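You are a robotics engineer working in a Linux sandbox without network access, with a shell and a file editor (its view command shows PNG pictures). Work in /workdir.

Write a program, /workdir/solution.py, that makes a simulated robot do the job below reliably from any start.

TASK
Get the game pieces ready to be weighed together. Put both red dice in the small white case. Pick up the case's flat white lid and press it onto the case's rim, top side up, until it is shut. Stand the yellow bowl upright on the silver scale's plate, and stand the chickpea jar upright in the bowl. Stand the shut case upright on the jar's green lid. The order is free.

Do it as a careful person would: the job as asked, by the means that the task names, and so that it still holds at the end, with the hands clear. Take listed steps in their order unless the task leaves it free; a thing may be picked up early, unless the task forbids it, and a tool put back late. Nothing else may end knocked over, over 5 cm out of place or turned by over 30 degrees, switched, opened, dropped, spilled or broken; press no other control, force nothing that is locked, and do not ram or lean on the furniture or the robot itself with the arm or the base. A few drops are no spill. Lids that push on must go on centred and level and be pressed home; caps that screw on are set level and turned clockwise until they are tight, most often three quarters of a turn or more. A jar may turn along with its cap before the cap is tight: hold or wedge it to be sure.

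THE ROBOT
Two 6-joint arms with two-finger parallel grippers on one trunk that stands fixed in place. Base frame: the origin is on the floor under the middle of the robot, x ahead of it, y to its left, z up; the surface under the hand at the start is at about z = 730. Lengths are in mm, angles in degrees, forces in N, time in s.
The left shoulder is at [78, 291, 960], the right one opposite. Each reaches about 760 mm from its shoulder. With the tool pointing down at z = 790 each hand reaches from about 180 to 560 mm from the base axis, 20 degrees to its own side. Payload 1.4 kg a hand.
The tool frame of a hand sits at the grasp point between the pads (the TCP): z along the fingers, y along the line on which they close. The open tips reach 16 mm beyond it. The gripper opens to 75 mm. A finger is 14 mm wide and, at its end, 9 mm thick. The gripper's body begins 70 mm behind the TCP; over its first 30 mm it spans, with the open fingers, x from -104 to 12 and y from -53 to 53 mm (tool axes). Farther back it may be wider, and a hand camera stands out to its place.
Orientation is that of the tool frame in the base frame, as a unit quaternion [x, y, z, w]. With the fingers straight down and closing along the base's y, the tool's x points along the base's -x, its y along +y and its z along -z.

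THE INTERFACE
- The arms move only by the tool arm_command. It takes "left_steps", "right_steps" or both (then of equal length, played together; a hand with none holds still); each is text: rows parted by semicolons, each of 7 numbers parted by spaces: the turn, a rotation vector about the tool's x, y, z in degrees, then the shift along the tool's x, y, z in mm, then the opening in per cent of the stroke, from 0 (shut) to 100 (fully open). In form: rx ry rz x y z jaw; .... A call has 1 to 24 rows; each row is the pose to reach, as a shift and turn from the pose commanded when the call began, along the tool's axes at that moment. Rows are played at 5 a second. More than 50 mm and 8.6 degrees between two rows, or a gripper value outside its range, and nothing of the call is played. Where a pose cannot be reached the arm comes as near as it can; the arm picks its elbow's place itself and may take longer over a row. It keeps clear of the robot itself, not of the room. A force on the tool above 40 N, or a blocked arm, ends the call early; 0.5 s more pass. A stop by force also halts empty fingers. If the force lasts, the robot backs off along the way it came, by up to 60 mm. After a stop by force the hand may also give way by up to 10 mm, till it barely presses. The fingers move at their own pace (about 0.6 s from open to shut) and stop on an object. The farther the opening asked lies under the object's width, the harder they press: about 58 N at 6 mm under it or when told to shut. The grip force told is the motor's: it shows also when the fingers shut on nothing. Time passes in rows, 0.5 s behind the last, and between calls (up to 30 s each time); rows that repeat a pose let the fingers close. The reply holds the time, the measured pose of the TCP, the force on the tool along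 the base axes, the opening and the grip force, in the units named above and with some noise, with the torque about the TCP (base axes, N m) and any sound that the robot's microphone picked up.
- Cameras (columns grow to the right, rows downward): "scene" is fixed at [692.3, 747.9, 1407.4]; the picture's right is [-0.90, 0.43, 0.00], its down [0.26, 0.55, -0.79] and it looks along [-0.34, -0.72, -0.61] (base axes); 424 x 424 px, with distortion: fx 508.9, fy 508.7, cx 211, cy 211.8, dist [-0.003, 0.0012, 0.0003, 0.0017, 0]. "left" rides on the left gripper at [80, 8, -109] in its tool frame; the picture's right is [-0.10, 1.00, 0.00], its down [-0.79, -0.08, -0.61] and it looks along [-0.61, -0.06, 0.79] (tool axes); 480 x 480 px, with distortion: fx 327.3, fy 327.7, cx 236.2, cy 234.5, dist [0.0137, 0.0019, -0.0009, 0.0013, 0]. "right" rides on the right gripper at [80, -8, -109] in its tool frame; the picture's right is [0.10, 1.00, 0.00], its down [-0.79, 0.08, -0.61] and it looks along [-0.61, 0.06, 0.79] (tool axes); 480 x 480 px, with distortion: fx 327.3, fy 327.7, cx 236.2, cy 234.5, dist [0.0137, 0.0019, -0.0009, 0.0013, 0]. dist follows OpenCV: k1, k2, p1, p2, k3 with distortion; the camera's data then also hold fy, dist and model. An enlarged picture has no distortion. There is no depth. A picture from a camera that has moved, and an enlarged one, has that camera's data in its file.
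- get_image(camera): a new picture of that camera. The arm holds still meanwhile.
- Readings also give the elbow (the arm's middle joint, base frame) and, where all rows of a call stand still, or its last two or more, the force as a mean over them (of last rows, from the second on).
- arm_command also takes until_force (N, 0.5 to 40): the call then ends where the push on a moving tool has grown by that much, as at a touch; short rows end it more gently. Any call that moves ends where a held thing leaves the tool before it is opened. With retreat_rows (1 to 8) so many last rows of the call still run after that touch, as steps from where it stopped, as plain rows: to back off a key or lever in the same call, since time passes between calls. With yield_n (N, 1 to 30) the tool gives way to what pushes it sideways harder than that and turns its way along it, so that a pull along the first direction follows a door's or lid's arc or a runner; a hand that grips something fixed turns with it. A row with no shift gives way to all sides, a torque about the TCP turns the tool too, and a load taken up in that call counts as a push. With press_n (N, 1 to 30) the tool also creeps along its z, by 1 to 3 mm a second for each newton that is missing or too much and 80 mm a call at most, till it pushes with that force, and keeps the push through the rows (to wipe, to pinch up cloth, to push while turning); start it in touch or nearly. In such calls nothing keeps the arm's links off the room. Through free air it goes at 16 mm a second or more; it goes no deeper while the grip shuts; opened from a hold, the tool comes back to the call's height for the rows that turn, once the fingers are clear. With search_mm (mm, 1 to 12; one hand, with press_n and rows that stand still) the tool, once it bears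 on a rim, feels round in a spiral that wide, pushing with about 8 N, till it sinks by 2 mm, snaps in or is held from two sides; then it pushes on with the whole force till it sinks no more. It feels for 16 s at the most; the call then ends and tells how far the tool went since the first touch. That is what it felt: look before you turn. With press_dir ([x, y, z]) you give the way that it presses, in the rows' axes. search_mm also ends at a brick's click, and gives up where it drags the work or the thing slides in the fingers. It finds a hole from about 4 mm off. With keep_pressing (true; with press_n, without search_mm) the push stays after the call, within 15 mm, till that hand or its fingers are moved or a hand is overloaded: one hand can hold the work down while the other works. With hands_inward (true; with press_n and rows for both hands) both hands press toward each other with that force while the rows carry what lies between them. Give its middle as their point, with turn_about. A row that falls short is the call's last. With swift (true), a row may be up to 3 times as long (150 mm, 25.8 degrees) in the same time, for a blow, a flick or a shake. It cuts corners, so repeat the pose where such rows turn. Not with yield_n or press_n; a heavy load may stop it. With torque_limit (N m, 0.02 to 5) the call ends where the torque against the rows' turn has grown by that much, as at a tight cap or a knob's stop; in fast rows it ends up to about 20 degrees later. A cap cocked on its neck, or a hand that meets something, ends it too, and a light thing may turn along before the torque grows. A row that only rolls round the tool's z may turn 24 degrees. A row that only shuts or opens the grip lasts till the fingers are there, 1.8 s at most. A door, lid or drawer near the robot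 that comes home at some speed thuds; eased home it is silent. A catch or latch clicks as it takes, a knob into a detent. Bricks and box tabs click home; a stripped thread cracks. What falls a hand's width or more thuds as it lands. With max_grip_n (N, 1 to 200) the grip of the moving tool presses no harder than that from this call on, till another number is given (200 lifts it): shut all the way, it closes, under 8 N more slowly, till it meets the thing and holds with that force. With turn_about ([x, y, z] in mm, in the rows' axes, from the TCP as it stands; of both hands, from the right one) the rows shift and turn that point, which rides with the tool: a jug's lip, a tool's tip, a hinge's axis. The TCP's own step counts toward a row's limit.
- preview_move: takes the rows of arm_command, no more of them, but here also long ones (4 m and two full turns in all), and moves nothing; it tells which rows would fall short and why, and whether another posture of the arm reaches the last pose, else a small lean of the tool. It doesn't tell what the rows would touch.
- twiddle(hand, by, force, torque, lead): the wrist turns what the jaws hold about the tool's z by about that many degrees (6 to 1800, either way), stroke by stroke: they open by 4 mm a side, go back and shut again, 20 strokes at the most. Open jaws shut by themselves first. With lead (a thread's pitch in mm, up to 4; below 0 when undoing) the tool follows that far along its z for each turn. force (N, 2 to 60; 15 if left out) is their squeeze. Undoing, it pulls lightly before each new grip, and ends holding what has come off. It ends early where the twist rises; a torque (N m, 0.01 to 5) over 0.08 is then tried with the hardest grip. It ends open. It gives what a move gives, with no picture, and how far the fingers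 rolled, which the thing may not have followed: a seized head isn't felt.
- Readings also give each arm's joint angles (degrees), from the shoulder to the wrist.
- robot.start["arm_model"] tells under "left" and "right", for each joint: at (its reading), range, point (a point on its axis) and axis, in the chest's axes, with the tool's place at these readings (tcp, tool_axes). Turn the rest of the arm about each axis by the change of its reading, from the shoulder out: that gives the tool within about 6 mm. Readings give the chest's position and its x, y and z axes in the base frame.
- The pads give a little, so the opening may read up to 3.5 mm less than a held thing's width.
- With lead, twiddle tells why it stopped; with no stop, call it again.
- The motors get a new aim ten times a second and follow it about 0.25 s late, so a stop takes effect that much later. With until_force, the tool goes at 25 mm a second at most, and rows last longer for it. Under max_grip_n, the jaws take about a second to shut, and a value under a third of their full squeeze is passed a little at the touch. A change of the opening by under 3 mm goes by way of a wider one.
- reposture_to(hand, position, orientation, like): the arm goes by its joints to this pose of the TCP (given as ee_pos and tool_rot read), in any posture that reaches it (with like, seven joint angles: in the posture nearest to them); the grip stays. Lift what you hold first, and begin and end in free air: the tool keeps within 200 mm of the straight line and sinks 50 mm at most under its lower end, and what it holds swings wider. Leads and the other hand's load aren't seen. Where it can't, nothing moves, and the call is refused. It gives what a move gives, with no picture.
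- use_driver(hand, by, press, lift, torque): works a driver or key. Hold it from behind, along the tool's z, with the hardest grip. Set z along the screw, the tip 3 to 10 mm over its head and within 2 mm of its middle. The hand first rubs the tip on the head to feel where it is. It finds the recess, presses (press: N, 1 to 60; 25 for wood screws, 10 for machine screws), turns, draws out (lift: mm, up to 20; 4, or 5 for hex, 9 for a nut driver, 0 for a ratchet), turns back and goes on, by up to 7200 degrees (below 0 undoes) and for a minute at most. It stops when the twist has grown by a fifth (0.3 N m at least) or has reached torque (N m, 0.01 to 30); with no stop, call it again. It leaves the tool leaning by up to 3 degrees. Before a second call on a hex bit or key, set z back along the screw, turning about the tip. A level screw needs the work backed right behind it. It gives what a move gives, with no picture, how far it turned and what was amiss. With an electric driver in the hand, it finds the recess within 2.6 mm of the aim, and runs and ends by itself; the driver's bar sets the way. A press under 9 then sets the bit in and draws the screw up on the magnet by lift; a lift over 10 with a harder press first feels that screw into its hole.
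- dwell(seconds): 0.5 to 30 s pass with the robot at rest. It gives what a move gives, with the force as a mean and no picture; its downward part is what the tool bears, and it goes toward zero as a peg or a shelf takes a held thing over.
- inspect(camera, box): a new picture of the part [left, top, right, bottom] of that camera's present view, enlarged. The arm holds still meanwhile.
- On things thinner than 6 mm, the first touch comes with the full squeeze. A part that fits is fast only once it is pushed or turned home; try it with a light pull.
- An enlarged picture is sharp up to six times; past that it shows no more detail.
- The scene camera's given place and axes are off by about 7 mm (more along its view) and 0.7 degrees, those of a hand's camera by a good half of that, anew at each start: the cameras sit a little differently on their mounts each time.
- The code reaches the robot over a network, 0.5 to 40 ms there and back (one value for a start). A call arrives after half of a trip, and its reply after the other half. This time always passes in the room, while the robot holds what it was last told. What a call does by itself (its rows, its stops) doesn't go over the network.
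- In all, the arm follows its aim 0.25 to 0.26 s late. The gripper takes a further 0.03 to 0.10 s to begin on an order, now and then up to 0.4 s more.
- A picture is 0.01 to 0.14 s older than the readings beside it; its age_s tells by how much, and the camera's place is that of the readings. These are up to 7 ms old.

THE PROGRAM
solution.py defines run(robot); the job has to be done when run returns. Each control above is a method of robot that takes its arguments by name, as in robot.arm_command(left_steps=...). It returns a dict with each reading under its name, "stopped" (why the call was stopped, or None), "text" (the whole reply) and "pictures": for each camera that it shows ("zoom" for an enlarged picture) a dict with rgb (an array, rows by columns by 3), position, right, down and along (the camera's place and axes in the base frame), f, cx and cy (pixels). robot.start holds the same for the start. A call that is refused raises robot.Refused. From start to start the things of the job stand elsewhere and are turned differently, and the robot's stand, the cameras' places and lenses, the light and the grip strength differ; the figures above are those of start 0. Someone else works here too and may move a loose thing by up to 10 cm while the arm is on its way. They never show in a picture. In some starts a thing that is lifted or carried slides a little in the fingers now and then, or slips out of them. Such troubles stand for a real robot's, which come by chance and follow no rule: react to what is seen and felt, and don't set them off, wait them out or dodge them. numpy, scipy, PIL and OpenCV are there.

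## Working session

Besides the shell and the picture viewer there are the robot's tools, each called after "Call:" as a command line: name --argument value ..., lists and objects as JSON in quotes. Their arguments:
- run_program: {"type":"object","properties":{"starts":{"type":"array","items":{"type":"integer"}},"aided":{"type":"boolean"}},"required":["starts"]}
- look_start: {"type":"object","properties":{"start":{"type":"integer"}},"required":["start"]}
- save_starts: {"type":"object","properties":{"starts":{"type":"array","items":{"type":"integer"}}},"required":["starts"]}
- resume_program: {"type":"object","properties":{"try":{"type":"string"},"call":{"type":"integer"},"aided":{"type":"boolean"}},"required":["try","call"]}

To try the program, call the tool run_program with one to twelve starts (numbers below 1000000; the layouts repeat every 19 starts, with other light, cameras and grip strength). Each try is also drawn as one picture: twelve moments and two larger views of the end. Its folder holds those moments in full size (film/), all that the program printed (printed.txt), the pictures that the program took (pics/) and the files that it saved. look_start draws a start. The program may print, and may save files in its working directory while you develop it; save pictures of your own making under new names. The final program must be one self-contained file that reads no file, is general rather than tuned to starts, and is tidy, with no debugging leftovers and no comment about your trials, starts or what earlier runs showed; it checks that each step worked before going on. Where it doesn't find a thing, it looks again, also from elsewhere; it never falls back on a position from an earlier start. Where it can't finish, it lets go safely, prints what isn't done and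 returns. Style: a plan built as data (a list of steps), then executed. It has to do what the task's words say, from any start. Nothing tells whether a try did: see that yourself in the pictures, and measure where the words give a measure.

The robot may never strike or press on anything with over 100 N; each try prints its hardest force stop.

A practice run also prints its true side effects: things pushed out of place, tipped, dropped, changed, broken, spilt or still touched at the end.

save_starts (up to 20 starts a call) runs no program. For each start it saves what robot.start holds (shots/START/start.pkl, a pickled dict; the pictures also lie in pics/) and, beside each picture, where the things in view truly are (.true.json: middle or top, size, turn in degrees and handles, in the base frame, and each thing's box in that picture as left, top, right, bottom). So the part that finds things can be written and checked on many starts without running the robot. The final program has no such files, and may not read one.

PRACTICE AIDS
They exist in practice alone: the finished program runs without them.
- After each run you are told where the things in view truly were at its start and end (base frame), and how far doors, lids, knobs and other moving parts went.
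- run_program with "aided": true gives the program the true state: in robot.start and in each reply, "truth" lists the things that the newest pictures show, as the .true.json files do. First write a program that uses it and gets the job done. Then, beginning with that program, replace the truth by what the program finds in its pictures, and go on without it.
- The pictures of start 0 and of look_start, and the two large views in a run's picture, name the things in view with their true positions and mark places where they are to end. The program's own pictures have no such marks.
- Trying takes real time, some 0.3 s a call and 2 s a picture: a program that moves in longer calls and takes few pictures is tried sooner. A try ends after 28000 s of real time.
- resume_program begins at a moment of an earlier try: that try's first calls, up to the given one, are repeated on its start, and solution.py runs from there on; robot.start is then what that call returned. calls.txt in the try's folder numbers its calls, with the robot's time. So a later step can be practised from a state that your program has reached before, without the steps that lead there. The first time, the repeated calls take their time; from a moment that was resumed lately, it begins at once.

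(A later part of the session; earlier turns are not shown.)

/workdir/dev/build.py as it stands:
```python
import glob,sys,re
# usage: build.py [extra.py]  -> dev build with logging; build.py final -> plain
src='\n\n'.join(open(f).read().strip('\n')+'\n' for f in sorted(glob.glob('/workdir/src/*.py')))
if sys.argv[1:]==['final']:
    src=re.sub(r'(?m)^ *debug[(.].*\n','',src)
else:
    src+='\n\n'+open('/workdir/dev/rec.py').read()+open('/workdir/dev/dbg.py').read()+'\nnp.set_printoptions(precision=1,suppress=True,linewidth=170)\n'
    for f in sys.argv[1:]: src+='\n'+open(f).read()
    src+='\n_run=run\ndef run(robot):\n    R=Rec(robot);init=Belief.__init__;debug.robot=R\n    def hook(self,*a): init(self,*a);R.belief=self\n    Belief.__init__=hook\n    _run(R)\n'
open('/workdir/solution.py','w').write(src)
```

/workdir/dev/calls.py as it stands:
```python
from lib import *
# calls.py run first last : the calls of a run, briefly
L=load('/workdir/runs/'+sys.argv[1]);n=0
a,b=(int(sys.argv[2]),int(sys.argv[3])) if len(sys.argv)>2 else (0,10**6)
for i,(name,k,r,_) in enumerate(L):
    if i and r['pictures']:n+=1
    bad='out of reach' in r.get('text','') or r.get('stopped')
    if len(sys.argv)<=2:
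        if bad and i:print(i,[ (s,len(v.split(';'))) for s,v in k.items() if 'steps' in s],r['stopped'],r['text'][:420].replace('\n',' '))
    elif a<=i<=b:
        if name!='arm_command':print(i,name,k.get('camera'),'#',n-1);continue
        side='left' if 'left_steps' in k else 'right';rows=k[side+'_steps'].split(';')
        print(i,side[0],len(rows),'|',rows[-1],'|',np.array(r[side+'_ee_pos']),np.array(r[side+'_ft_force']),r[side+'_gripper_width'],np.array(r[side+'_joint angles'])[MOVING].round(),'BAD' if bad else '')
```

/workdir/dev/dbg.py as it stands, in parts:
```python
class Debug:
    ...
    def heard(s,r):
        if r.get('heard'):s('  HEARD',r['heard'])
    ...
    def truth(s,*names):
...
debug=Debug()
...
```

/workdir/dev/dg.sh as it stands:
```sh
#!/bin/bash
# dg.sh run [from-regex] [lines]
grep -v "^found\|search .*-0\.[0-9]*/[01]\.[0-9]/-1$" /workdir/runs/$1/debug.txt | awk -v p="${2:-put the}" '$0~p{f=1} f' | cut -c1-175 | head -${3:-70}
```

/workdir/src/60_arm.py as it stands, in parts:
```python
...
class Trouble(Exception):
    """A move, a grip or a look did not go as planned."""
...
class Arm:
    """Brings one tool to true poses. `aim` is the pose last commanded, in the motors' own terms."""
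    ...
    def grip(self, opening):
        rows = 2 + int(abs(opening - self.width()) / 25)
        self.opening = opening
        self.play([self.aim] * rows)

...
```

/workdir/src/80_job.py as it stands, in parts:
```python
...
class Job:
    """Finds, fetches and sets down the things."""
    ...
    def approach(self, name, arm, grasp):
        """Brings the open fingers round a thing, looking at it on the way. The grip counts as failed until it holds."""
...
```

```bash
cd /workdir && cat > dev/x_pop.py <<'E'
_state={'skip':2,'pop':True}
_bear=Arm.bear
def bear(self,force,sound=None):
    if self.load=="lid" and force>=10 and _state['skip']:
        _state['skip']-=1;_bear(self,1);self.heard.append("snap");return
    _bear(self,force,sound)
Arm.bear=bear
_pick=Job.pick
def pick(self,name,arm,grasp):
    if name=="case" and _state['pop']:
        _state['pop']=False
        self.approach(name,arm,grasp);arm.grip(0);debug.truth('case','lid');arm.heard.append("pop");raise Trouble("the lid popped off")
    _pick(self,name,arm,grasp)
Job.pick=pick
E
python3 dev/build.py dev/x_pop.py
```

```text
(no output)
```

Call:
run_program --starts '[129,56,119,122,121,124]' --aided true

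```text
start 129: the program ran to its end; ended at 618 s after 486 calls; force stops 0; side effects: none; picture: runs/030_start129/film.png
truly, at the start (base frame, mm): dice middle [379.0, 20.0, 738.0], turned -128.0 degrees; small case middle [402.0, -32.0, 765.0], turned -120.0 degrees; dice middle [477.0, 54.0, 738.0], turned 9.0 degrees; bowl middle [472.0, -193.0, 758.0], turned -79.0 degrees; kitchen scale pan top [690.0, -27.0, 748.0], turned -135.0 degrees; chickpea jar middle [551.0, 292.0, 784.0], turned -26.0 degrees; chickpea jar lid middle [551.0, 292.0, 834.0], turned -26.0 degrees; small case lid middle [544.0, 149.0, 735.0], turned -135.0 degrees; kitchen scale tare button middle [578.0, 8.0, 749.0], slid to -0.0 (shut 0.0, open 2.0)
truly, at the end (base frame, mm): small case middle [474.0, 6.0, 765.0], turned 135.0 degrees; bowl middle [681.0, -32.0, 776.0], turned -90.0 degrees; kitchen scale pan top [690.0, -27.0, 748.0], turned -135.0 degrees; chickpea jar middle [679.0, -32.0, 809.0], turned -52.0 degrees; chickpea jar lid middle [679.0, -32.0, 859.0], turned -52.0 degrees
truly, parts that move: kitchen scale tare button slides from 0 (shut) to 2 (open) mm: -0 at the start, -0 to -0 on the way, -0 at the end
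put the first die in the case
put the second die in the case
  trouble: the die 2 is not where it was
put the second die in the case
press the lid onto the case
stand the bowl on the scale
stand the jar in the bowl
stand the case on the jar
  trouble: the lid popped off
press the lid onto the case
  trouble: the case is not where it was
  trouble: the lid did not come down where it should
press the lid onto the case
  trouble: the lid did not come down where it should
press the lid onto the case
  trouble: the lid did not come down where it should
press the lid onto the case
  trouble: the lid did not come down where it should
press the lid onto the case
  trouble: the lid did not come down where it should
  trouble: the lid did not come down where it should
not done: press the lid onto the case; stand the case on the jar

start 56: the program ran to its end; ended at 468 s after 419 calls; force stops 0; side effects: none; picture: runs/030_start56/film.png
truly, at the start (base frame, mm): dice middle [383.0, 57.0, 738.0], turned -177.0 degrees; small case middle [418.0, -2.0, 765.0], turned 14.0 degrees; dice middle [537.0, 180.0, 738.0], turned 132.0 degrees; bowl middle [580.0, -249.0, 758.0], turned -112.0 degrees; kitchen scale pan top [736.0, -51.0, 748.0], turned -135.0 degrees; chickpea jar middle [778.0, 279.0, 784.0], turned 139.0 degrees; chickpea jar lid middle [778.0, 279.0, 834.0], turned 139.0 degrees; small case lid middle [590.0, 124.0, 735.0], turned -135.0 degrees
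truly, at the end (base frame, mm): small case middle [711.0, -62.0, 902.0], turned -65.0 degrees; bowl middle [705.0, -62.0, 776.0], turned -80.0 degrees; kitchen scale pan top [736.0, -51.0, 748.0], turned -135.0 degrees; chickpea jar middle [708.0, -64.0, 809.0], turned 114.0 degrees; chickpea jar lid middle [708.0, -64.0, 859.0], turned 114.0 degrees
truly, parts that move: kitchen scale tare button slides from 0 (shut) to 2 (open) mm: -0 at the start, -0 to -0 on the way, -0 at the end
put the first die in the case
put the second die in the case
press the lid onto the case
stand the bowl on the scale
stand the jar in the bowl
stand the case on the jar
  trouble: the lid popped off
press the lid onto the case
stand the case on the jar
the job is done

start 119: the program ran to its end; ended at 497 s after 443 calls; force stops 0; side effects: none; picture: runs/030_start119/film.png
truly, at the start (base frame, mm): dice middle [422.0, -190.0, 738.0], turned 121.0 degrees; small case middle [509.0, -198.0, 765.0], turned 179.0 degrees; dice middle [303.0, -24.0, 738.0], turned 161.0 degrees; bowl middle [627.0, -306.0, 758.0], turned 179.0 degrees; kitchen scale pan top [657.0, -15.0, 748.0], turned -90.0 degrees; chickpea jar middle [525.0, 255.0, 784.0], turned 5.0 degrees; chickpea jar lid middle [525.0, 255.0, 834.0], turned 5.0 degrees; small case lid middle [430.0, 6.0, 735.0], turned -90.0 degrees; kitchen scale tare button middle [553.0, -70.0, 749.0], slid to -0.0 (shut 0.0, open 2.0)
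truly, at the end (base frame, mm): small case middle [665.0, -8.0, 902.0], turned -160.0 degrees; bowl middle [660.0, -12.0, 776.0], turned 167.0 degrees; chickpea jar middle [663.0, -10.0, 809.0], turned -26.0 degrees; chickpea jar lid middle [663.0, -10.0, 859.0], turned -26.0 degrees
truly, parts that move: kitchen scale tare button slides from 0 (shut) to 2 (open) mm: -0 at the start, -0 to -0 on the way, -0 at the end
put the first die in the case
put the second die in the case
press the lid onto the case
stand the bowl on the scale
stand the jar in the bowl
stand the case on the jar
  trouble: the lid popped off
press the lid onto the case
stand the case on the jar
the job is done

start 122: the program ran to its end; ended at 415 s after 433 calls; force stops 0; side effects: none; picture: runs/030_start122/film.png
truly, at the start (base frame, mm): dice middle [251.0, -331.0, 738.0], turned 46.0 degrees; small case middle [399.0, -258.0, 765.0], turned 172.0 degrees; dice middle [364.0, -326.0, 738.0], turned -130.0 degrees; bowl middle [284.0, -533.0, 758.0], turned -66.0 degrees; kitchen scale pan top [485.0, -507.0, 748.0], turned -180.0 degrees; chickpea jar middle [678.0, -184.0, 784.0], turned 93.0 degrees; chickpea jar lid middle [678.0, -184.0, 834.0], turned 93.0 degrees; kitchen scale tare button middle [430.0, -403.0, 749.0], slid to -0.0 (shut 0.0, open 2.0); small case lid middle [506.0, -280.0, 735.0], turned -180.0 degrees; kitchen scale middle [485.0, -489.0, 739.0], turned -180.0 degrees
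truly, at the end (base frame, mm): small case middle [489.0, -511.0, 902.0], turned 61.0 degrees; bowl middle [485.0, -507.0, 776.0], turned -33.0 degrees; kitchen scale pan top [485.0, -507.0, 748.0], turned -180.0 degrees; chickpea jar middle [488.0, -509.0, 809.0], turned 52.0 degrees; chickpea jar lid middle [488.0, -509.0, 859.0], turned 52.0 degrees; small case lid middle [489.0, -511.0, 937.0], turned 61.0 degrees; kitchen scale tare button middle [430.0, -403.0, 749.0], slid to -0.0 (shut 0.0, open 2.0); kitchen scale middle [485.0, -489.0, 739.0], turned -180.0 degrees
truly, parts that move: kitchen scale tare button slides from 0 (shut) to 2 (open) mm: -0 at the start, -0 to -0 on the way, -0 at the end
put the first die in the case
put the second die in the case
press the lid onto the case
stand the bowl on the scale
  trouble: the bowl is not where it was
stand the bowl on the scale
stand the jar in the bowl
stand the case on the jar
  trouble: the lid popped off
press the lid onto the case
stand the case on the jar
the job is done

start 121: the program ran to its end; ended at 405 s after 394 calls; force stops 0; side effects: none; picture: runs/030_start121/film.png
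truly, at the start (base frame, mm): dice middle [215.0, -120.0, 738.0], turned -105.0 degrees; small case middle [346.0, -30.0, 765.0], turned 20.0 degrees; dice middle [373.0, 45.0, 738.0], turned -160.0 degrees; bowl middle [383.0, -261.0, 758.0], turned 111.0 degrees; kitchen scale pan top [567.0, -102.0, 748.0], turned -135.0 degrees; chickpea jar middle [632.0, 83.0, 784.0], turned -111.0 degrees; chickpea jar lid middle [632.0, 83.0, 834.0], turned -111.0 degrees; small case lid middle [421.0, 74.0, 735.0], turned -135.0 degrees; kitchen scale tare button middle [455.0, -67.0, 749.0], slid to -0.0 (shut 0.0, open 2.0); kitchen scale middle [554.0, -89.0, 739.0], turned -135.0 degrees
truly, at the end (base frame, mm): dice middle [581.0, -103.0, 894.0], turned 8.0 degrees; small case middle [578.0, -102.0, 902.0], turned -74.0 degrees; bowl middle [569.0, -105.0, 776.0], turned 115.0 degrees; kitchen scale pan top [567.0, -102.0, 748.0], turned -135.0 degrees; chickpea jar middle [572.0, -104.0, 809.0], turned -125.0 degrees; chickpea jar lid middle [572.0, -104.0, 859.0], turned -125.0 degrees
truly, parts that move: kitchen scale tare button slides from 0 (shut) to 2 (open) mm: -0 at the start, -0 to -0 on the way, -0 at the end
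put the first die in the case
put the second die in the case
press the lid onto the case
stand the bowl on the scale
stand the jar in the bowl
stand the case on the jar
  trouble: the lid popped off
press the lid onto the case
stand the case on the jar
the job is done

start 124: the program ran to its end; ended at 402 s after 392 calls; force stops 0; side effects: none; picture: runs/030_start124/film.png
truly, at the start (base frame, mm): dice middle [362.0, -39.0, 738.0], turned -152.0 degrees; small case middle [409.0, -171.0, 765.0], turned 26.0 degrees; dice middle [278.0, -121.0, 738.0], turned -131.0 degrees; bowl middle [649.0, -185.0, 758.0], turned 8.0 degrees; kitchen scale pan top [607.0, 3.0, 748.0], turned -90.0 degrees; chickpea jar middle [472.0, 169.0, 784.0], turned -74.0 degrees; chickpea jar lid middle [472.0, 169.0, 834.0], turned -74.0 degrees; small case lid middle [380.0, 24.0, 735.0], turned -90.0 degrees; kitchen scale tare button middle [503.0, -52.0, 749.0], slid to -0.0 (shut 0.0, open 2.0); kitchen scale middle [589.0, 3.0, 739.0], turned -90.0 degrees
truly, at the end (base frame, mm): small case middle [611.0, 1.0, 902.0], turned 60.0 degrees; bowl middle [607.0, 2.0, 776.0], turned 13.0 degrees; kitchen scale pan top [607.0, 3.0, 748.0], turned -90.0 degrees; chickpea jar middle [610.0, 1.0, 809.0], turned -81.0 degrees; chickpea jar lid middle [610.0, 1.0, 859.0], turned -81.0 degrees
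truly, parts that move: kitchen scale tare button slides from 0 (shut) to 2 (open) mm: -0 at the start, -0 to -0 on the way, -0 at the end
put the first die in the case
put the second die in the case
press the lid onto the case
stand the bowl on the scale
stand the jar in the bowl
stand the case on the jar
  trouble: the lid popped off
press the lid onto the case
stand the case on the jar
the job is done
```

```bash
cd /workdir && grep -n "HEARD" runs/030_*/debug.txt | cut -c1-80; dev/dg.sh 030_start129 'popped off' 48
```

```text
runs/030_start119/debug.txt:194:  HEARD snap
runs/030_start121/debug.txt:168:  HEARD snap
runs/030_start122/debug.txt:201:  HEARD snap
runs/030_start124/debug.txt:170:  HEARD snap
runs/030_start129/debug.txt:107:  HEARD snap
runs/030_start56/debug.txt:178:  HEARD snap
  trouble: the lid popped off
   #83 s bowl+1.00/1.0/3 jar+0.71/1.0/3 case+0.71/0.5/1 lid+0.62/1.0/1 scale+0.90/0.8/3
press the lid onto the case
pick lid right [433.3  37.7 814.3  21.9   1.3  30.1   0.3]
   #84 r lid+0.73/1.0/1 scale+0.78/0.4/7
   #85 r lid+0.89/1.0/3
   #86 r lid+0.83/1.0/1
   #87 r lid+0.78/1.0/1
  at grasp [-0.3 -0.8 -1.6 -0.2  0.1 -0.1] [ 0.2 -0.4  1.2]
   TRUTH lid [405, -31, 801] yaw -120 tilt 0 err [-2.2 -2.1  0.5]
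  width 40.2
   #88 r case+0.57/0.5/1 lid+0.87/0.9/0 scale+0.76/0.6/4
   #89 r lid+0.76/0.9/1
   TRUTH lid [406, -31, 833] yaw -120 tilt 1 err [-2.1 -2.   0.3]
   #90 r case-0.09/1.0/-1 lid+0.87/0.9/0 scale+0.77/0.4/1
   #90 r case-0.09/1.0/-1 lid+0.87/0.9/0
   #90 r case-0.09/1.0/-1 lid+0.87/0.9/0
   #91 r case-0.00/1.0/-1 (again)-0.01/1.0/-1 lid+0.82/0.9/0
   #92 s case-0.13/1.0/-1 (again)-0.16/1.0/-1
  trouble: the case is not where it was
   #93 s bowl+1.00/1.0/3 jar+0.70/1.0/3 scale+0.90/0.8/3
   #94 r lid+0.89/0.9/0 scale+0.77/0.4/1
   #95 r case-0.01/1.0/-1 (again)-0.01/1.0/-1
   #96 s bowl+1.00/1.0/3 jar+0.67/1.0/3 scale+0.90/0.8/3
   #97 s case-0.13/1.0/-1 (again)-0.15/1.0/-1
   #98 s search case+0.55/0.4/1
   #99 s search case+0.58/0.3/2
   #101 s search case+0.57/0.4/1
   #102 s search case+0.58/0.3/2
   #104 l 
   #111 s bowl+1.00/1.0/2 jar+0.71/1.0/3 scale+0.90/0.8/2
   #112 s case-0.00/1.0/-1 (again)-0.00/1.0/-1
   #113 s search case+0.57/0.4/1
   #119 l bowl+1.00/0.4/2 jar+0.57/0.4/0 scale+0.72/0.7/1
   #120 l case-0.00/0.9/-1 (again)-0.00/0.9/-1
   #123 l 
   #130 l 
   #131 l case-0.00/1.0/-1 (again)-0.00/1.0/-1
   #136 l 
   #137 l search case+0.61/1.0/4
   #139 l search case+0.51/1.0/2
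   #140 l search case+0.62/1.0/4
   #142 l search case+0.51/1.0/3
   #143 l bowl+1.00/0.4/2 scale+0.63/0.6/2
   #146 l bowl+1.00/0.5/1 jar+0.69/1.0/2 scale+0.67/0.9/2
   #147 l case-0.00/1.0/-1 (again)-0.00/1.0/-1
   #152 r lid+0.72/0.9/0 scale+0.81/0.5/3
   #153 r lid+0.80/0.9/1
```

```bash
cd /workdir && python3 dev/build.py && rm -rf /tmp/src_e16 && cp -r src /tmp/src_e16
```

```text
(no output)
```

Call:
run_program --starts '[130,131,132,133,134,135,136,137,138,139,140,141]'

```text
start 130: the program ran to its end; ended at 399 s after 310 calls; force stops 0; side effects: none; picture: runs/031_start130/film.png
truly, at the start (base frame, mm): dice middle [211.0, -37.0, 738.0], turned -32.0 degrees; small case middle [320.0, -84.0, 765.0], turned 56.0 degrees; dice middle [424.0, -69.0, 738.0], turned -119.0 degrees; bowl middle [463.0, -339.0, 758.0], turned -117.0 degrees; kitchen scale pan top [591.0, -126.0, 748.0], turned -135.0 degrees; chickpea jar middle [550.0, 153.0, 784.0], turned -124.0 degrees; chickpea jar lid middle [550.0, 153.0, 834.0], turned -124.0 degrees; small case lid middle [445.0, 50.0, 735.0], turned -135.0 degrees; kitchen scale tare button middle [479.0, -91.0, 749.0], slid to -0.0 (shut 0.0, open 2.0); kitchen scale middle [578.0, -113.0, 739.0], turned -135.0 degrees
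truly, at the end (base frame, mm): small case middle [599.0, -124.0, 902.0], turned 17.0 degrees; bowl middle [593.0, -123.0, 776.0], turned -66.0 degrees; chickpea jar middle [596.0, -125.0, 809.0], turned -148.0 degrees; chickpea jar lid middle [596.0, -125.0, 859.0], turned -148.0 degrees
truly, parts that move: kitchen scale tare button slides from 0 (shut) to 2 (open) mm: -0 at the start, -0 to -0 on the way, -0 at the end
put the first die in the case
put the second die in the case
press the lid onto the case
stand the bowl on the scale
stand the jar in the bowl
stand the case on the jar
the job is done

start 131: the program ran to its end; ended at 371 s after 285 calls; force stops 0; side effects: none; picture: runs/031_start131/film.png
truly, at the start (base frame, mm): dice middle [397.0, -42.0, 738.0], turned -159.0 degrees; small case middle [364.0, 38.0, 765.0], turned 122.0 degrees; dice middle [416.0, 195.0, 738.0], turned 171.0 degrees; bowl middle [368.0, -243.0, 758.0], turned 15.0 degrees; kitchen scale pan top [658.0, -59.0, 748.0], turned -135.0 degrees; chickpea jar middle [620.0, 268.0, 784.0], turned -39.0 degrees; chickpea jar lid middle [620.0, 268.0, 834.0], turned -39.0 degrees; kitchen scale tare button middle [545.0, -25.0, 749.0], slid to -0.0 (shut 0.0, open 2.0); small case lid middle [512.0, 116.0, 735.0], turned -135.0 degrees
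truly, at the end (base frame, mm): small case middle [668.0, -59.0, 902.0], turned 19.0 degrees; bowl middle [660.0, -58.0, 776.0], turned 48.0 degrees; kitchen scale pan top [658.0, -59.0, 748.0], turned -135.0 degrees; chickpea jar middle [664.0, -60.0, 809.0], turned -74.0 degrees; chickpea jar lid middle [664.0, -60.0, 859.0], turned -74.0 degrees
truly, parts that move: kitchen scale tare button slides from 0 (shut) to 2 (open) mm: -0 at the start, -0 to -0 on the way, -0 at the end
put the first die in the case
put the second die in the case
press the lid onto the case
stand the bowl on the scale
stand the jar in the bowl
stand the case on the jar
the job is done

start 132: the program ran to its end; ended at 392 s after 297 calls; force stops 0; side effects: none; picture: runs/031_start132/film.png
truly, at the start (base frame, mm): dice middle [383.0, 57.0, 738.0], turned -178.0 degrees; small case middle [418.0, -2.0, 765.0], turned 14.0 degrees; dice middle [537.0, 180.0, 738.0], turned 132.0 degrees; bowl middle [580.0, -249.0, 758.0], turned -112.0 degrees; kitchen scale pan top [736.0, -52.0, 748.0], turned -135.0 degrees; chickpea jar middle [778.0, 279.0, 784.0], turned 139.0 degrees; chickpea jar lid middle [778.0, 279.0, 834.0], turned 138.0 degrees; small case lid middle [590.0, 124.0, 735.0], turned -135.0 degrees; kitchen scale tare button middle [624.0, -17.0, 749.0], slid to -0.0 (shut 0.0, open 2.0)
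truly, at the end (base frame, mm): small case middle [706.0, -57.0, 902.0], turned -66.0 degrees; bowl middle [707.0, -57.0, 776.0], turned -79.0 degrees; kitchen scale pan top [736.0, -52.0, 748.0], turned -135.0 degrees; chickpea jar middle [708.0, -58.0, 809.0], turned 114.0 degrees; chickpea jar lid middle [708.0, -58.0, 859.0], turned 114.0 degrees
truly, parts that move: kitchen scale tare button slides from 0 (shut) to 2 (open) mm: -0 at the start, -0 to -0 on the way, -0 at the end
put the first die in the case
put the second die in the case
press the lid onto the case
stand the bowl on the scale
stand the jar in the bowl
stand the case on the jar
the job is done

start 133: the program ran to its end; ended at 377 s after 288 calls; force stops 0; side effects: none; picture: runs/031_start133/film.png
truly, at the start (base frame, mm): dice middle [227.0, 29.0, 738.0], turned -3.0 degrees; small case middle [392.0, -15.0, 765.0], turned 104.0 degrees; dice middle [419.0, 227.0, 738.0], turned 85.0 degrees; bowl middle [511.0, -261.0, 758.0], turned -19.0 degrees; kitchen scale pan top [648.0, -69.0, 748.0], turned -135.0 degrees; chickpea jar middle [631.0, 216.0, 784.0], turned -16.0 degrees; chickpea jar lid middle [631.0, 216.0, 834.0], turned -16.0 degrees; small case lid middle [503.0, 107.0, 735.0], turned -135.0 degrees; kitchen scale tare button middle [536.0, -34.0, 749.0], slid to -0.0 (shut 0.0, open 2.0)
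truly, at the end (base frame, mm): small case middle [650.0, -68.0, 902.0], turned 23.0 degrees; bowl middle [649.0, -67.0, 776.0], turned -72.0 degrees; kitchen scale pan top [648.0, -69.0, 748.0], turned -135.0 degrees; chickpea jar middle [652.0, -68.0, 809.0], turned -31.0 degrees; chickpea jar lid middle [652.0, -68.0, 859.0], turned -31.0 degrees
truly, parts that move: kitchen scale tare button slides from 0 (shut) to 2 (open) mm: -0 at the start, -0 to -0 on the way, -0 at the end
put the first die in the case
put the second die in the case
press the lid onto the case
stand the bowl on the scale
stand the jar in the bowl
stand the case on the jar
the job is done

start 134: the program ran to its end; ended at 590 s after 395 calls; force stops 0; side effects: bowl was dropped, not set down; picture: runs/031_start134/film.png
truly, at the start (base frame, mm): dice middle [447.0, -85.0, 738.0], turned 146.0 degrees; small case middle [416.0, -215.0, 765.0], turned 162.0 degrees; dice middle [479.0, -16.0, 738.0], turned -151.0 degrees; bowl middle [550.0, -281.0, 758.0], turned 25.0 degrees; kitchen scale pan top [647.0, -21.0, 748.0], turned -90.0 degrees; chickpea jar middle [418.0, 277.0, 784.0], turned 75.0 degrees; chickpea jar lid middle [418.0, 277.0, 834.0], turned 75.0 degrees; small case lid middle [420.0, 0.0, 735.0], turned -90.0 degrees; kitchen scale tare button middle [543.0, -76.0, 749.0], slid to -0.0 (shut 0.0, open 2.0); kitchen scale middle [629.0, -21.0, 739.0], turned -90.0 degrees
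truly, at the end (base frame, mm): small case middle [417.0, -212.0, 765.0], turned 164.0 degrees; kitchen scale pan top [647.0, -21.0, 748.0], turned -90.0 degrees; chickpea jar middle [418.0, 277.0, 784.0], turned 75.0 degrees; chickpea jar lid middle [418.0, 277.0, 834.0], turned 75.0 degrees; small case lid middle [417.0, -212.0, 800.0], turned 163.0 degrees
truly, parts that move: kitchen scale tare button slides from 0 (shut) to 2 (open) mm: -0 at the start, -0 to -0 on the way, -0 at the end
put the first die in the case
put the second die in the case
press the lid onto the case
stand the bowl on the scale
  trouble: the bowl needed another grip
stand the bowl on the scale
  trouble: the bowl did not come down where it should
stand the bowl on the scale
  trouble: the bowl did not come down where it should
stand the bowl on the scale
  trouble: the bowl is not where it was
  trouble: can't find the bowl
stand the bowl on the scale
  trouble: can't find the bowl
not done: stand the bowl on the scale; stand the jar in the bowl; stand the case on the jar

start 135: the program ran to its end; ended at 431 s after 354 calls; force stops 0; side effects: none; picture: runs/031_start135/film.png
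truly, at the start (base frame, mm): dice middle [378.0, -119.0, 738.0], turned 159.0 degrees; small case middle [324.0, -57.0, 765.0], turned 17.0 degrees; dice middle [279.0, 55.0, 738.0], turned 111.0 degrees; bowl middle [453.0, -367.0, 758.0], turned 41.0 degrees; kitchen scale pan top [572.0, -145.0, 748.0], turned -135.0 degrees; chickpea jar middle [462.0, 138.0, 784.0], turned 108.0 degrees; chickpea jar lid middle [462.0, 138.0, 834.0], turned 108.0 degrees; kitchen scale tare button middle [460.0, -110.0, 749.0], slid to -0.0 (shut 0.0, open 2.0); small case lid middle [426.0, 30.0, 735.0], turned -135.0 degrees; kitchen scale middle [559.0, -132.0, 739.0], turned -135.0 degrees
truly, at the end (base frame, mm): small case middle [580.0, -143.0, 902.0], turned -77.0 degrees; bowl middle [572.0, -146.0, 776.0], turned 30.0 degrees; kitchen scale pan top [572.0, -145.0, 748.0], turned -135.0 degrees; chickpea jar middle [574.0, -143.0, 809.0], turned 80.0 degrees; chickpea jar lid middle [574.0, -143.0, 859.0], turned 80.0 degrees; small case lid middle [580.0, -143.0, 937.0], turned 102.0 degrees
truly, parts that move: kitchen scale tare button slides from 0 (shut) to 2 (open) mm: -0 at the start, -0 to -0 on the way, -0 at the end
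put the first die in the case
put the second die in the case
press the lid onto the case
stand the bowl on the scale
stand the jar in the bowl
stand the case on the jar
  trouble: a pose is out of reach
stand the case on the jar
the job is done

start 136: the program ran to its end; ended at 416 s after 329 calls; force stops 0; side effects: none; picture: runs/031_start136/film.png
truly, at the start (base frame, mm): dice middle [430.0, -49.0, 738.0], turned -94.0 degrees; small case middle [387.0, -28.0, 765.0], turned 31.0 degrees; dice middle [542.0, 229.0, 738.0], turned -114.0 degrees; bowl middle [528.0, -289.0, 758.0], turned -14.0 degrees; kitchen scale pan top [680.0, -37.0, 748.0], turned -135.0 degrees; chickpea jar middle [759.0, 218.0, 784.0], turned 116.0 degrees; chickpea jar lid middle [759.0, 218.0, 834.0], turned 116.0 degrees; small case lid middle [535.0, 139.0, 735.0], turned -135.0 degrees; kitchen scale tare button middle [568.0, -2.0, 749.0], slid to -0.0 (shut 0.0, open 2.0)
truly, at the end (base frame, mm): small case middle [671.0, -35.0, 902.0], turned 66.0 degrees; bowl middle [675.0, -36.0, 776.0], turned 31.0 degrees; kitchen scale pan top [680.0, -37.0, 748.0], turned -135.0 degrees; chickpea jar middle [677.0, -37.0, 809.0], turned 99.0 degrees; chickpea jar lid middle [677.0, -37.0, 859.0], turned 99.0 degrees
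truly, parts that move: kitchen scale tare button slides from 0 (shut) to 2 (open) mm: -0 at the start, -0 to -0 on the way, -0 at the end
put the first die in the case
put the second die in the case
press the lid onto the case
stand the bowl on the scale
stand the jar in the bowl
stand the case on the jar
the job is done

start 137: the program ran to its end; ended at 392 s after 311 calls; force stops 0; side effects: none; picture: runs/031_start137/film.png
truly, at the start (base frame, mm): dice middle [317.0, -65.0, 738.0], turned 2.0 degrees; small case middle [418.0, -25.0, 765.0], turned 76.0 degrees; dice middle [284.0, -26.0, 738.0], turned -169.0 degrees; bowl middle [448.0, -190.0, 758.0], turned -21.0 degrees; kitchen scale pan top [629.0, -88.0, 748.0], turned -135.0 degrees; chickpea jar middle [664.0, 285.0, 784.0], turned -85.0 degrees; chickpea jar lid middle [664.0, 285.0, 834.0], turned -85.0 degrees; kitchen scale tare button middle [517.0, -53.0, 749.0], slid to -0.0 (shut 0.0, open 2.0); small case lid middle [484.0, 88.0, 735.0], turned -135.0 degrees; kitchen scale middle [617.0, -75.0, 739.0], turned -135.0 degrees
truly, at the end (base frame, mm): small case middle [634.0, -90.0, 902.0], turned 23.0 degrees; bowl middle [630.0, -89.0, 776.0], turned 29.0 degrees; kitchen scale pan top [629.0, -88.0, 748.0], turned -135.0 degrees; chickpea jar middle [633.0, -91.0, 809.0], turned -119.0 degrees; chickpea jar lid middle [633.0, -91.0, 859.0], turned -119.0 degrees
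truly, parts that move: kitchen scale tare button slides from 0 (shut) to 2 (open) mm: -0 at the start, -0 to -0 on the way, -0 at the end
put the first die in the case
put the second die in the case
press the lid onto the case
stand the bowl on the scale
stand the jar in the bowl
stand the case on the jar
the job is done

start 138: the program ran to its end; ended at 353 s after 274 calls; force stops 0; side effects: none; picture: runs/031_start138/film.png
truly, at the start (base frame, mm): dice middle [422.0, -190.0, 738.0], turned 121.0 degrees; small case middle [509.0, -198.0, 765.0], turned 179.0 degrees; dice middle [303.0, -24.0, 738.0], turned 161.0 degrees; bowl middle [627.0, -306.0, 758.0], turned 179.0 degrees; kitchen scale pan top [657.0, -15.0, 748.0], turned -90.0 degrees; chickpea jar middle [525.0, 255.0, 784.0], turned 5.0 degrees; chickpea jar lid middle [525.0, 255.0, 834.0], turned 5.0 degrees; small case lid middle [430.0, 6.0, 735.0], turned -90.0 degrees; kitchen scale tare button middle [553.0, -70.0, 749.0], slid to -0.0 (shut 0.0, open 2.0)
truly, at the end (base frame, mm): small case middle [670.0, -10.0, 902.0], turned -154.0 degrees; bowl middle [664.0, -11.0, 776.0], turned 178.0 degrees; chickpea jar middle [666.0, -11.0, 809.0], turned -28.0 degrees; chickpea jar lid middle [666.0, -11.0, 859.0], turned -28.0 degrees
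truly, parts that move: kitchen scale tare button slides from 0 (shut) to 2 (open) mm: -0 at the start, -0 to -0 on the way, -0 at the end
put the first die in the case
put the second die in the case
press the lid onto the case
stand the bowl on the scale
stand the jar in the bowl
stand the case on the jar
the job is done

start 139: the program ran to its end; ended at 355 s after 289 calls; force stops 0; side effects: none; picture: runs/031_start139/film.png
truly, at the start (base frame, mm): dice middle [190.0, -87.0, 738.0], turned -41.0 degrees; small case middle [389.0, 81.0, 765.0], turned -140.0 degrees; dice middle [399.0, 11.0, 738.0], turned 19.0 degrees; bowl middle [372.0, -329.0, 758.0], turned 151.0 degrees; kitchen scale pan top [598.0, -132.0, 748.0], turned -135.0 degrees; chickpea jar middle [547.0, 154.0, 784.0], turned 177.0 degrees; chickpea jar lid middle [547.0, 154.0, 834.0], turned 177.0 degrees; small case lid middle [452.0, 43.0, 735.0], turned -135.0 degrees; kitchen scale tare button middle [485.0, -97.0, 749.0], slid to -0.0 (shut 0.0, open 2.0); kitchen scale middle [585.0, -119.0, 739.0], turned -135.0 degrees
truly, at the end (base frame, mm): small case middle [597.0, -131.0, 902.0], turned -162.0 degrees; bowl middle [595.0, -133.0, 776.0], turned 141.0 degrees; kitchen scale pan top [598.0, -132.0, 748.0], turned -135.0 degrees; chickpea jar middle [596.0, -131.0, 809.0], turned 143.0 degrees; chickpea jar lid middle [596.0, -131.0, 859.0], turned 143.0 degrees
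truly, parts that move: kitchen scale tare button slides from 0 (shut) to 2 (open) mm: -0 at the start, -0 to -0 on the way, -0 at the end
put the first die in the case
put the second die in the case
  trouble: the die 2 is not where it was
put the second die in the case
press the lid onto the case
stand the bowl on the scale
stand the jar in the bowl
stand the case on the jar
the job is done

start 140: the program ran to its end; ended at 383 s after 297 calls; force stops 0; side effects: none; picture: runs/031_start140/film.png
truly, at the start (base frame, mm): dice middle [215.0, -120.0, 738.0], turned -105.0 degrees; small case middle [346.0, -30.0, 765.0], turned 20.0 degrees; dice middle [373.0, 45.0, 738.0], turned -160.0 degrees; bowl middle [383.0, -261.0, 758.0], turned 111.0 degrees; kitchen scale pan top [567.0, -102.0, 748.0], turned -135.0 degrees; chickpea jar middle [632.0, 84.0, 784.0], turned -111.0 degrees; chickpea jar lid middle [632.0, 84.0, 834.0], turned -111.0 degrees; small case lid middle [421.0, 74.0, 735.0], turned -135.0 degrees; kitchen scale tare button middle [455.0, -67.0, 749.0], slid to -0.0 (shut 0.0, open 2.0); kitchen scale middle [554.0, -89.0, 739.0], turned -135.0 degrees
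truly, at the end (base frame, mm): small case middle [572.0, -102.0, 902.0], turned 16.0 degrees; bowl middle [566.0, -101.0, 776.0], turned 160.0 degrees; kitchen scale pan top [567.0, -102.0, 748.0], turned -135.0 degrees; chickpea jar middle [569.0, -103.0, 809.0], turned -138.0 degrees; chickpea jar lid middle [569.0, -103.0, 859.0], turned -138.0 degrees
truly, parts that move: kitchen scale tare button slides from 0 (shut) to 2 (open) mm: -0 at the start, -0 to -0 on the way, -0 at the end
put the first die in the case
put the second die in the case
press the lid onto the case
stand the bowl on the scale
stand the jar in the bowl
stand the case on the jar
the job is done

start 141: the program ran to its end; ended at 311 s after 259 calls; force stops 0; side effects: none; picture: runs/031_start141/film.png
truly, at the start (base frame, mm): dice middle [251.0, -331.0, 738.0], turned 46.0 degrees; small case middle [399.0, -258.0, 765.0], turned 172.0 degrees; dice middle [364.0, -326.0, 738.0], turned -130.0 degrees; bowl middle [284.0, -533.0, 758.0], turned -66.0 degrees; kitchen scale pan top [485.0, -507.0, 748.0], turned 180.0 degrees; chickpea jar middle [678.0, -184.0, 784.0], turned 93.0 degrees; chickpea jar lid middle [678.0, -184.0, 834.0], turned 93.0 degrees; kitchen scale tare button middle [430.0, -403.0, 749.0], slid to -0.0 (shut 0.0, open 2.0); kitchen scale middle [485.0, -489.0, 739.0], turned 180.0 degrees; small case lid middle [506.0, -280.0, 735.0], turned 180.0 degrees
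truly, at the end (base frame, mm): small case middle [488.0, -509.0, 902.0], turned 158.0 degrees; bowl middle [486.0, -507.0, 776.0], turned -48.0 degrees; kitchen scale pan top [485.0, -507.0, 748.0], turned 180.0 degrees; chickpea jar middle [490.0, -508.0, 809.0], turned 50.0 degrees; chickpea jar lid middle [490.0, -508.0, 859.0], turned 50.0 degrees; small case lid middle [488.0, -509.0, 937.0], turned 159.0 degrees; kitchen scale tare button middle [430.0, -403.0, 749.0], slid to -0.0 (shut 0.0, open 2.0); kitchen scale middle [485.0, -489.0, 739.0], turned 180.0 degrees
truly, parts that move: kitchen scale tare button slides from 0 (shut) to 2 (open) mm: -0 at the start, -0 to -0 on the way, -0 at the end
put the first die in the case
put the second die in the case
press the lid onto the case
stand the bowl on the scale
stand the jar in the bowl
stand the case on the jar
the job is done
```

```bash
cd /workdir && dev/dg.sh 031_start134 'stand the bowl' 90; cd dev; python3 calls.py 031_start135 | cut -c1-500
```

```text
stand the bowl on the scale
pick bowl right [459.6  -4.8 780.6 -22.7  16.6  29.8   4.5]
   #61 r bowl+0.82/0.9/0
   #62 r bowl+0.78/0.9/1
  at grasp [ 0.  -0.1  1.   0.  -0.2  0. ] [-6.3  1.9  0.5]
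  width 2.7
   #63 r bowl+0.94/0.6/8
   #64 s bowl+0.78/0.5/0
   #65 r bowl+0.90/0.6/1
   lower 6 [-0.6 -0.4  0.8 -0.1  0.2 -0.1] [-6.8 -2.5  1.5]
   bear 1 0.5 [-4.2 -1.9  3.2] ['snap']
  trouble: the bowl needed another grip
   #66 s bowl+0.97/1.0/4 jar+0.70/1.0/1 case+0.75/1.0/2 scale+0.57/1.0/2
stand the bowl on the scale
pick bowl left [466.2 -45.7 780.6 -10.   16.6  29.8   4.5]
   #67 l bowl+0.94/0.8/2
   #68 l bowl+0.73/0.7/1
  at grasp [ 0.2 -0.9  1.4 -0.3 -0.1  0.1] [-4.4  3.7  0.8]
  width 3.4
   #69 l bowl+0.84/0.5/3
   #70 l bowl+0.89/0.5/0 scale-0.40/0.6/-1
   #71 l scale+0.44/0.6/6
   #72 s bowl+0.74/0.3/1 scale+0.60/0.9/5
   #73 l bowl+0.89/0.5/1 scale+0.46/0.6/4
   lower 6 [ 0.4 -0.4  1.6 -0.  -0.  -0. ] [-0.1  0.3  1. ]
   bear 6 14.0 [-0.2 -0.3  0.8] []
  trouble: the bowl did not come down where it should
   #74 s jar+0.70/1.0/1 case+0.80/1.0/2 scale+0.46/0.8/2
stand the bowl on the scale
   #75 l bowl+0.91/0.5/0 scale-0.27/0.6/-1
   #76 l scale-0.39/0.6/-1 (again)-0.35/0.6/-1
   #77 s scale+0.53/0.9/7
   #78 s bowl+0.75/0.3/1 scale+0.64/0.9/5
   #79 l bowl+0.91/0.5/0 scale-0.42/0.6/-1
   #80 l scale+0.45/0.6/5
   lower 6 [ 1.8  0.2  1.5  0.1 -0.3 -0.2] [-0.5 -0.9  0.1]
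   bear 5 12.9 [-3.9 -1.1  1.8] []
  trouble: the bowl did not come down where it should
   #81 s jar+0.69/1.0/1 case+0.78/1.0/2 scale+0.56/0.8/2
stand the bowl on the scale
   #82 l bowl+0.91/0.5/0 scale+0.45/0.6/1
   #83 s bowl+0.78/0.3/0 scale+0.61/0.9/6
   #84 l bowl+0.89/0.5/0 scale+0.44/0.6/2
   lower 5 [ 0.2  0.8 -0.6 -0.  -0.2  0.2] [-0.9  0.3  0.4]
   bear 5 12.3 [-1.1  0.1  0.2] []
  HEARD thud
   #85 l bowl-0.03/0.9/-1 scale+0.43/0.6/5
   #85 l bowl-0.01/0.9/-1 scale-0.52/0.6/-1
   #85 l scale-0.52/0.6/-1 bowl-0.01/0.9/-1
   #86 l bowl-0.04/0.9/-1 (again)-0.04/0.9/-1
   #87 s scale+0.56/0.8/3
   #88 l bowl-0.02/0.9/-1 scale+0.43/0.6/1
   #88 l bowl-0.05/0.9/-1 scale-0.52/0.6/-1
   #88 l scale-0.52/0.6/-1 bowl-0.05/0.9/-1
   #89 l bowl-0.03/0.9/-1 (again)-0.04/0.9/-1
  trouble: the bowl is not where it was
   #90 s jar+0.70/1.0/1 case+0.79/1.0/2 scale+0.53/0.8/2
   #91 l scale+0.58/0.6/3
   #92 l bowl-0.05/0.9/-1 (again)-0.05/0.9/-1
   #93 s jar+0.70/1.0/1 case+0.78/1.0/2 scale-0.38/0.8/-1
   #97 r 
   #99 s jar+0.69/1.0/1 case+0.78/1.0/2 scale+0.47/0.9/2
   #103 l jar+0.95/1.0/3
   #104 l jar+0.96/1.0/1 scale+0.64/0.4/6
   #105 l jar+0.82/0.4/0
   #106 l 
   #109 l 
   #110 l case+0.82/1.0/1
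   #112 r case+0.50/1.0/1
   #115 r case-0.44/1.0/-1
   #116 r case+0.69/1.0/0
   #117 r 
   #119 r 
   #123 r jar+0.58/1.0/2
  trouble: can't find the bowl
stand the bowl on the scale
   #127 r 
   #128 s jar+0.69/1.0/1 case+0.78/1.0/2 scale+0.47/0.8/2
   #132 l jar+0.99/0.6/1 scale+0.67/0.4/6
   #133 l search bowl-0.93/0.4/19
   #134 s jar+0.68/1.0/1 case+0.78/1.0/2 scale+0.46/0.8/2
   #138 l jar+0.98/1.0/1
   #139 l jar+0.96/1.0/0 scale+0.62/0.4/2
   #140 l jar+0.81/0.4/0
   #141 l 
   #145 l 
   #146 l case+0.79/1.0/1
   #148 r case+0.51/1.0/1
   #152 r case+0.51/1.0/1
   #153 r case+0.77/1.0/1
309 [('right_steps', 2)] None time: 373.1 left_ee_pos: [258.2, 441.4, 1002.5] left_tool_rot: [-0.246, 0.966, 0.029, 0.079] left_ft_force: [0.3, -0.2, -0.1] left_torque: [0.03, 0.0, -0.03] left_gripper_width: 75.0 left_gripper_force: 0.1 left_joint angles: [-34.5, -5.4, 0.0, 103.7, 72.0, 90.0, -5.9] left_elbow: [56.2, 296.5, 1224.5] right_ee_pos: [295.4, -86.7, 826.9] right_tool_rot: [-0.147, 0.94, 0.01, 0.309] right_ft_force: [-1.5, -0.2, 1.1] ri
```

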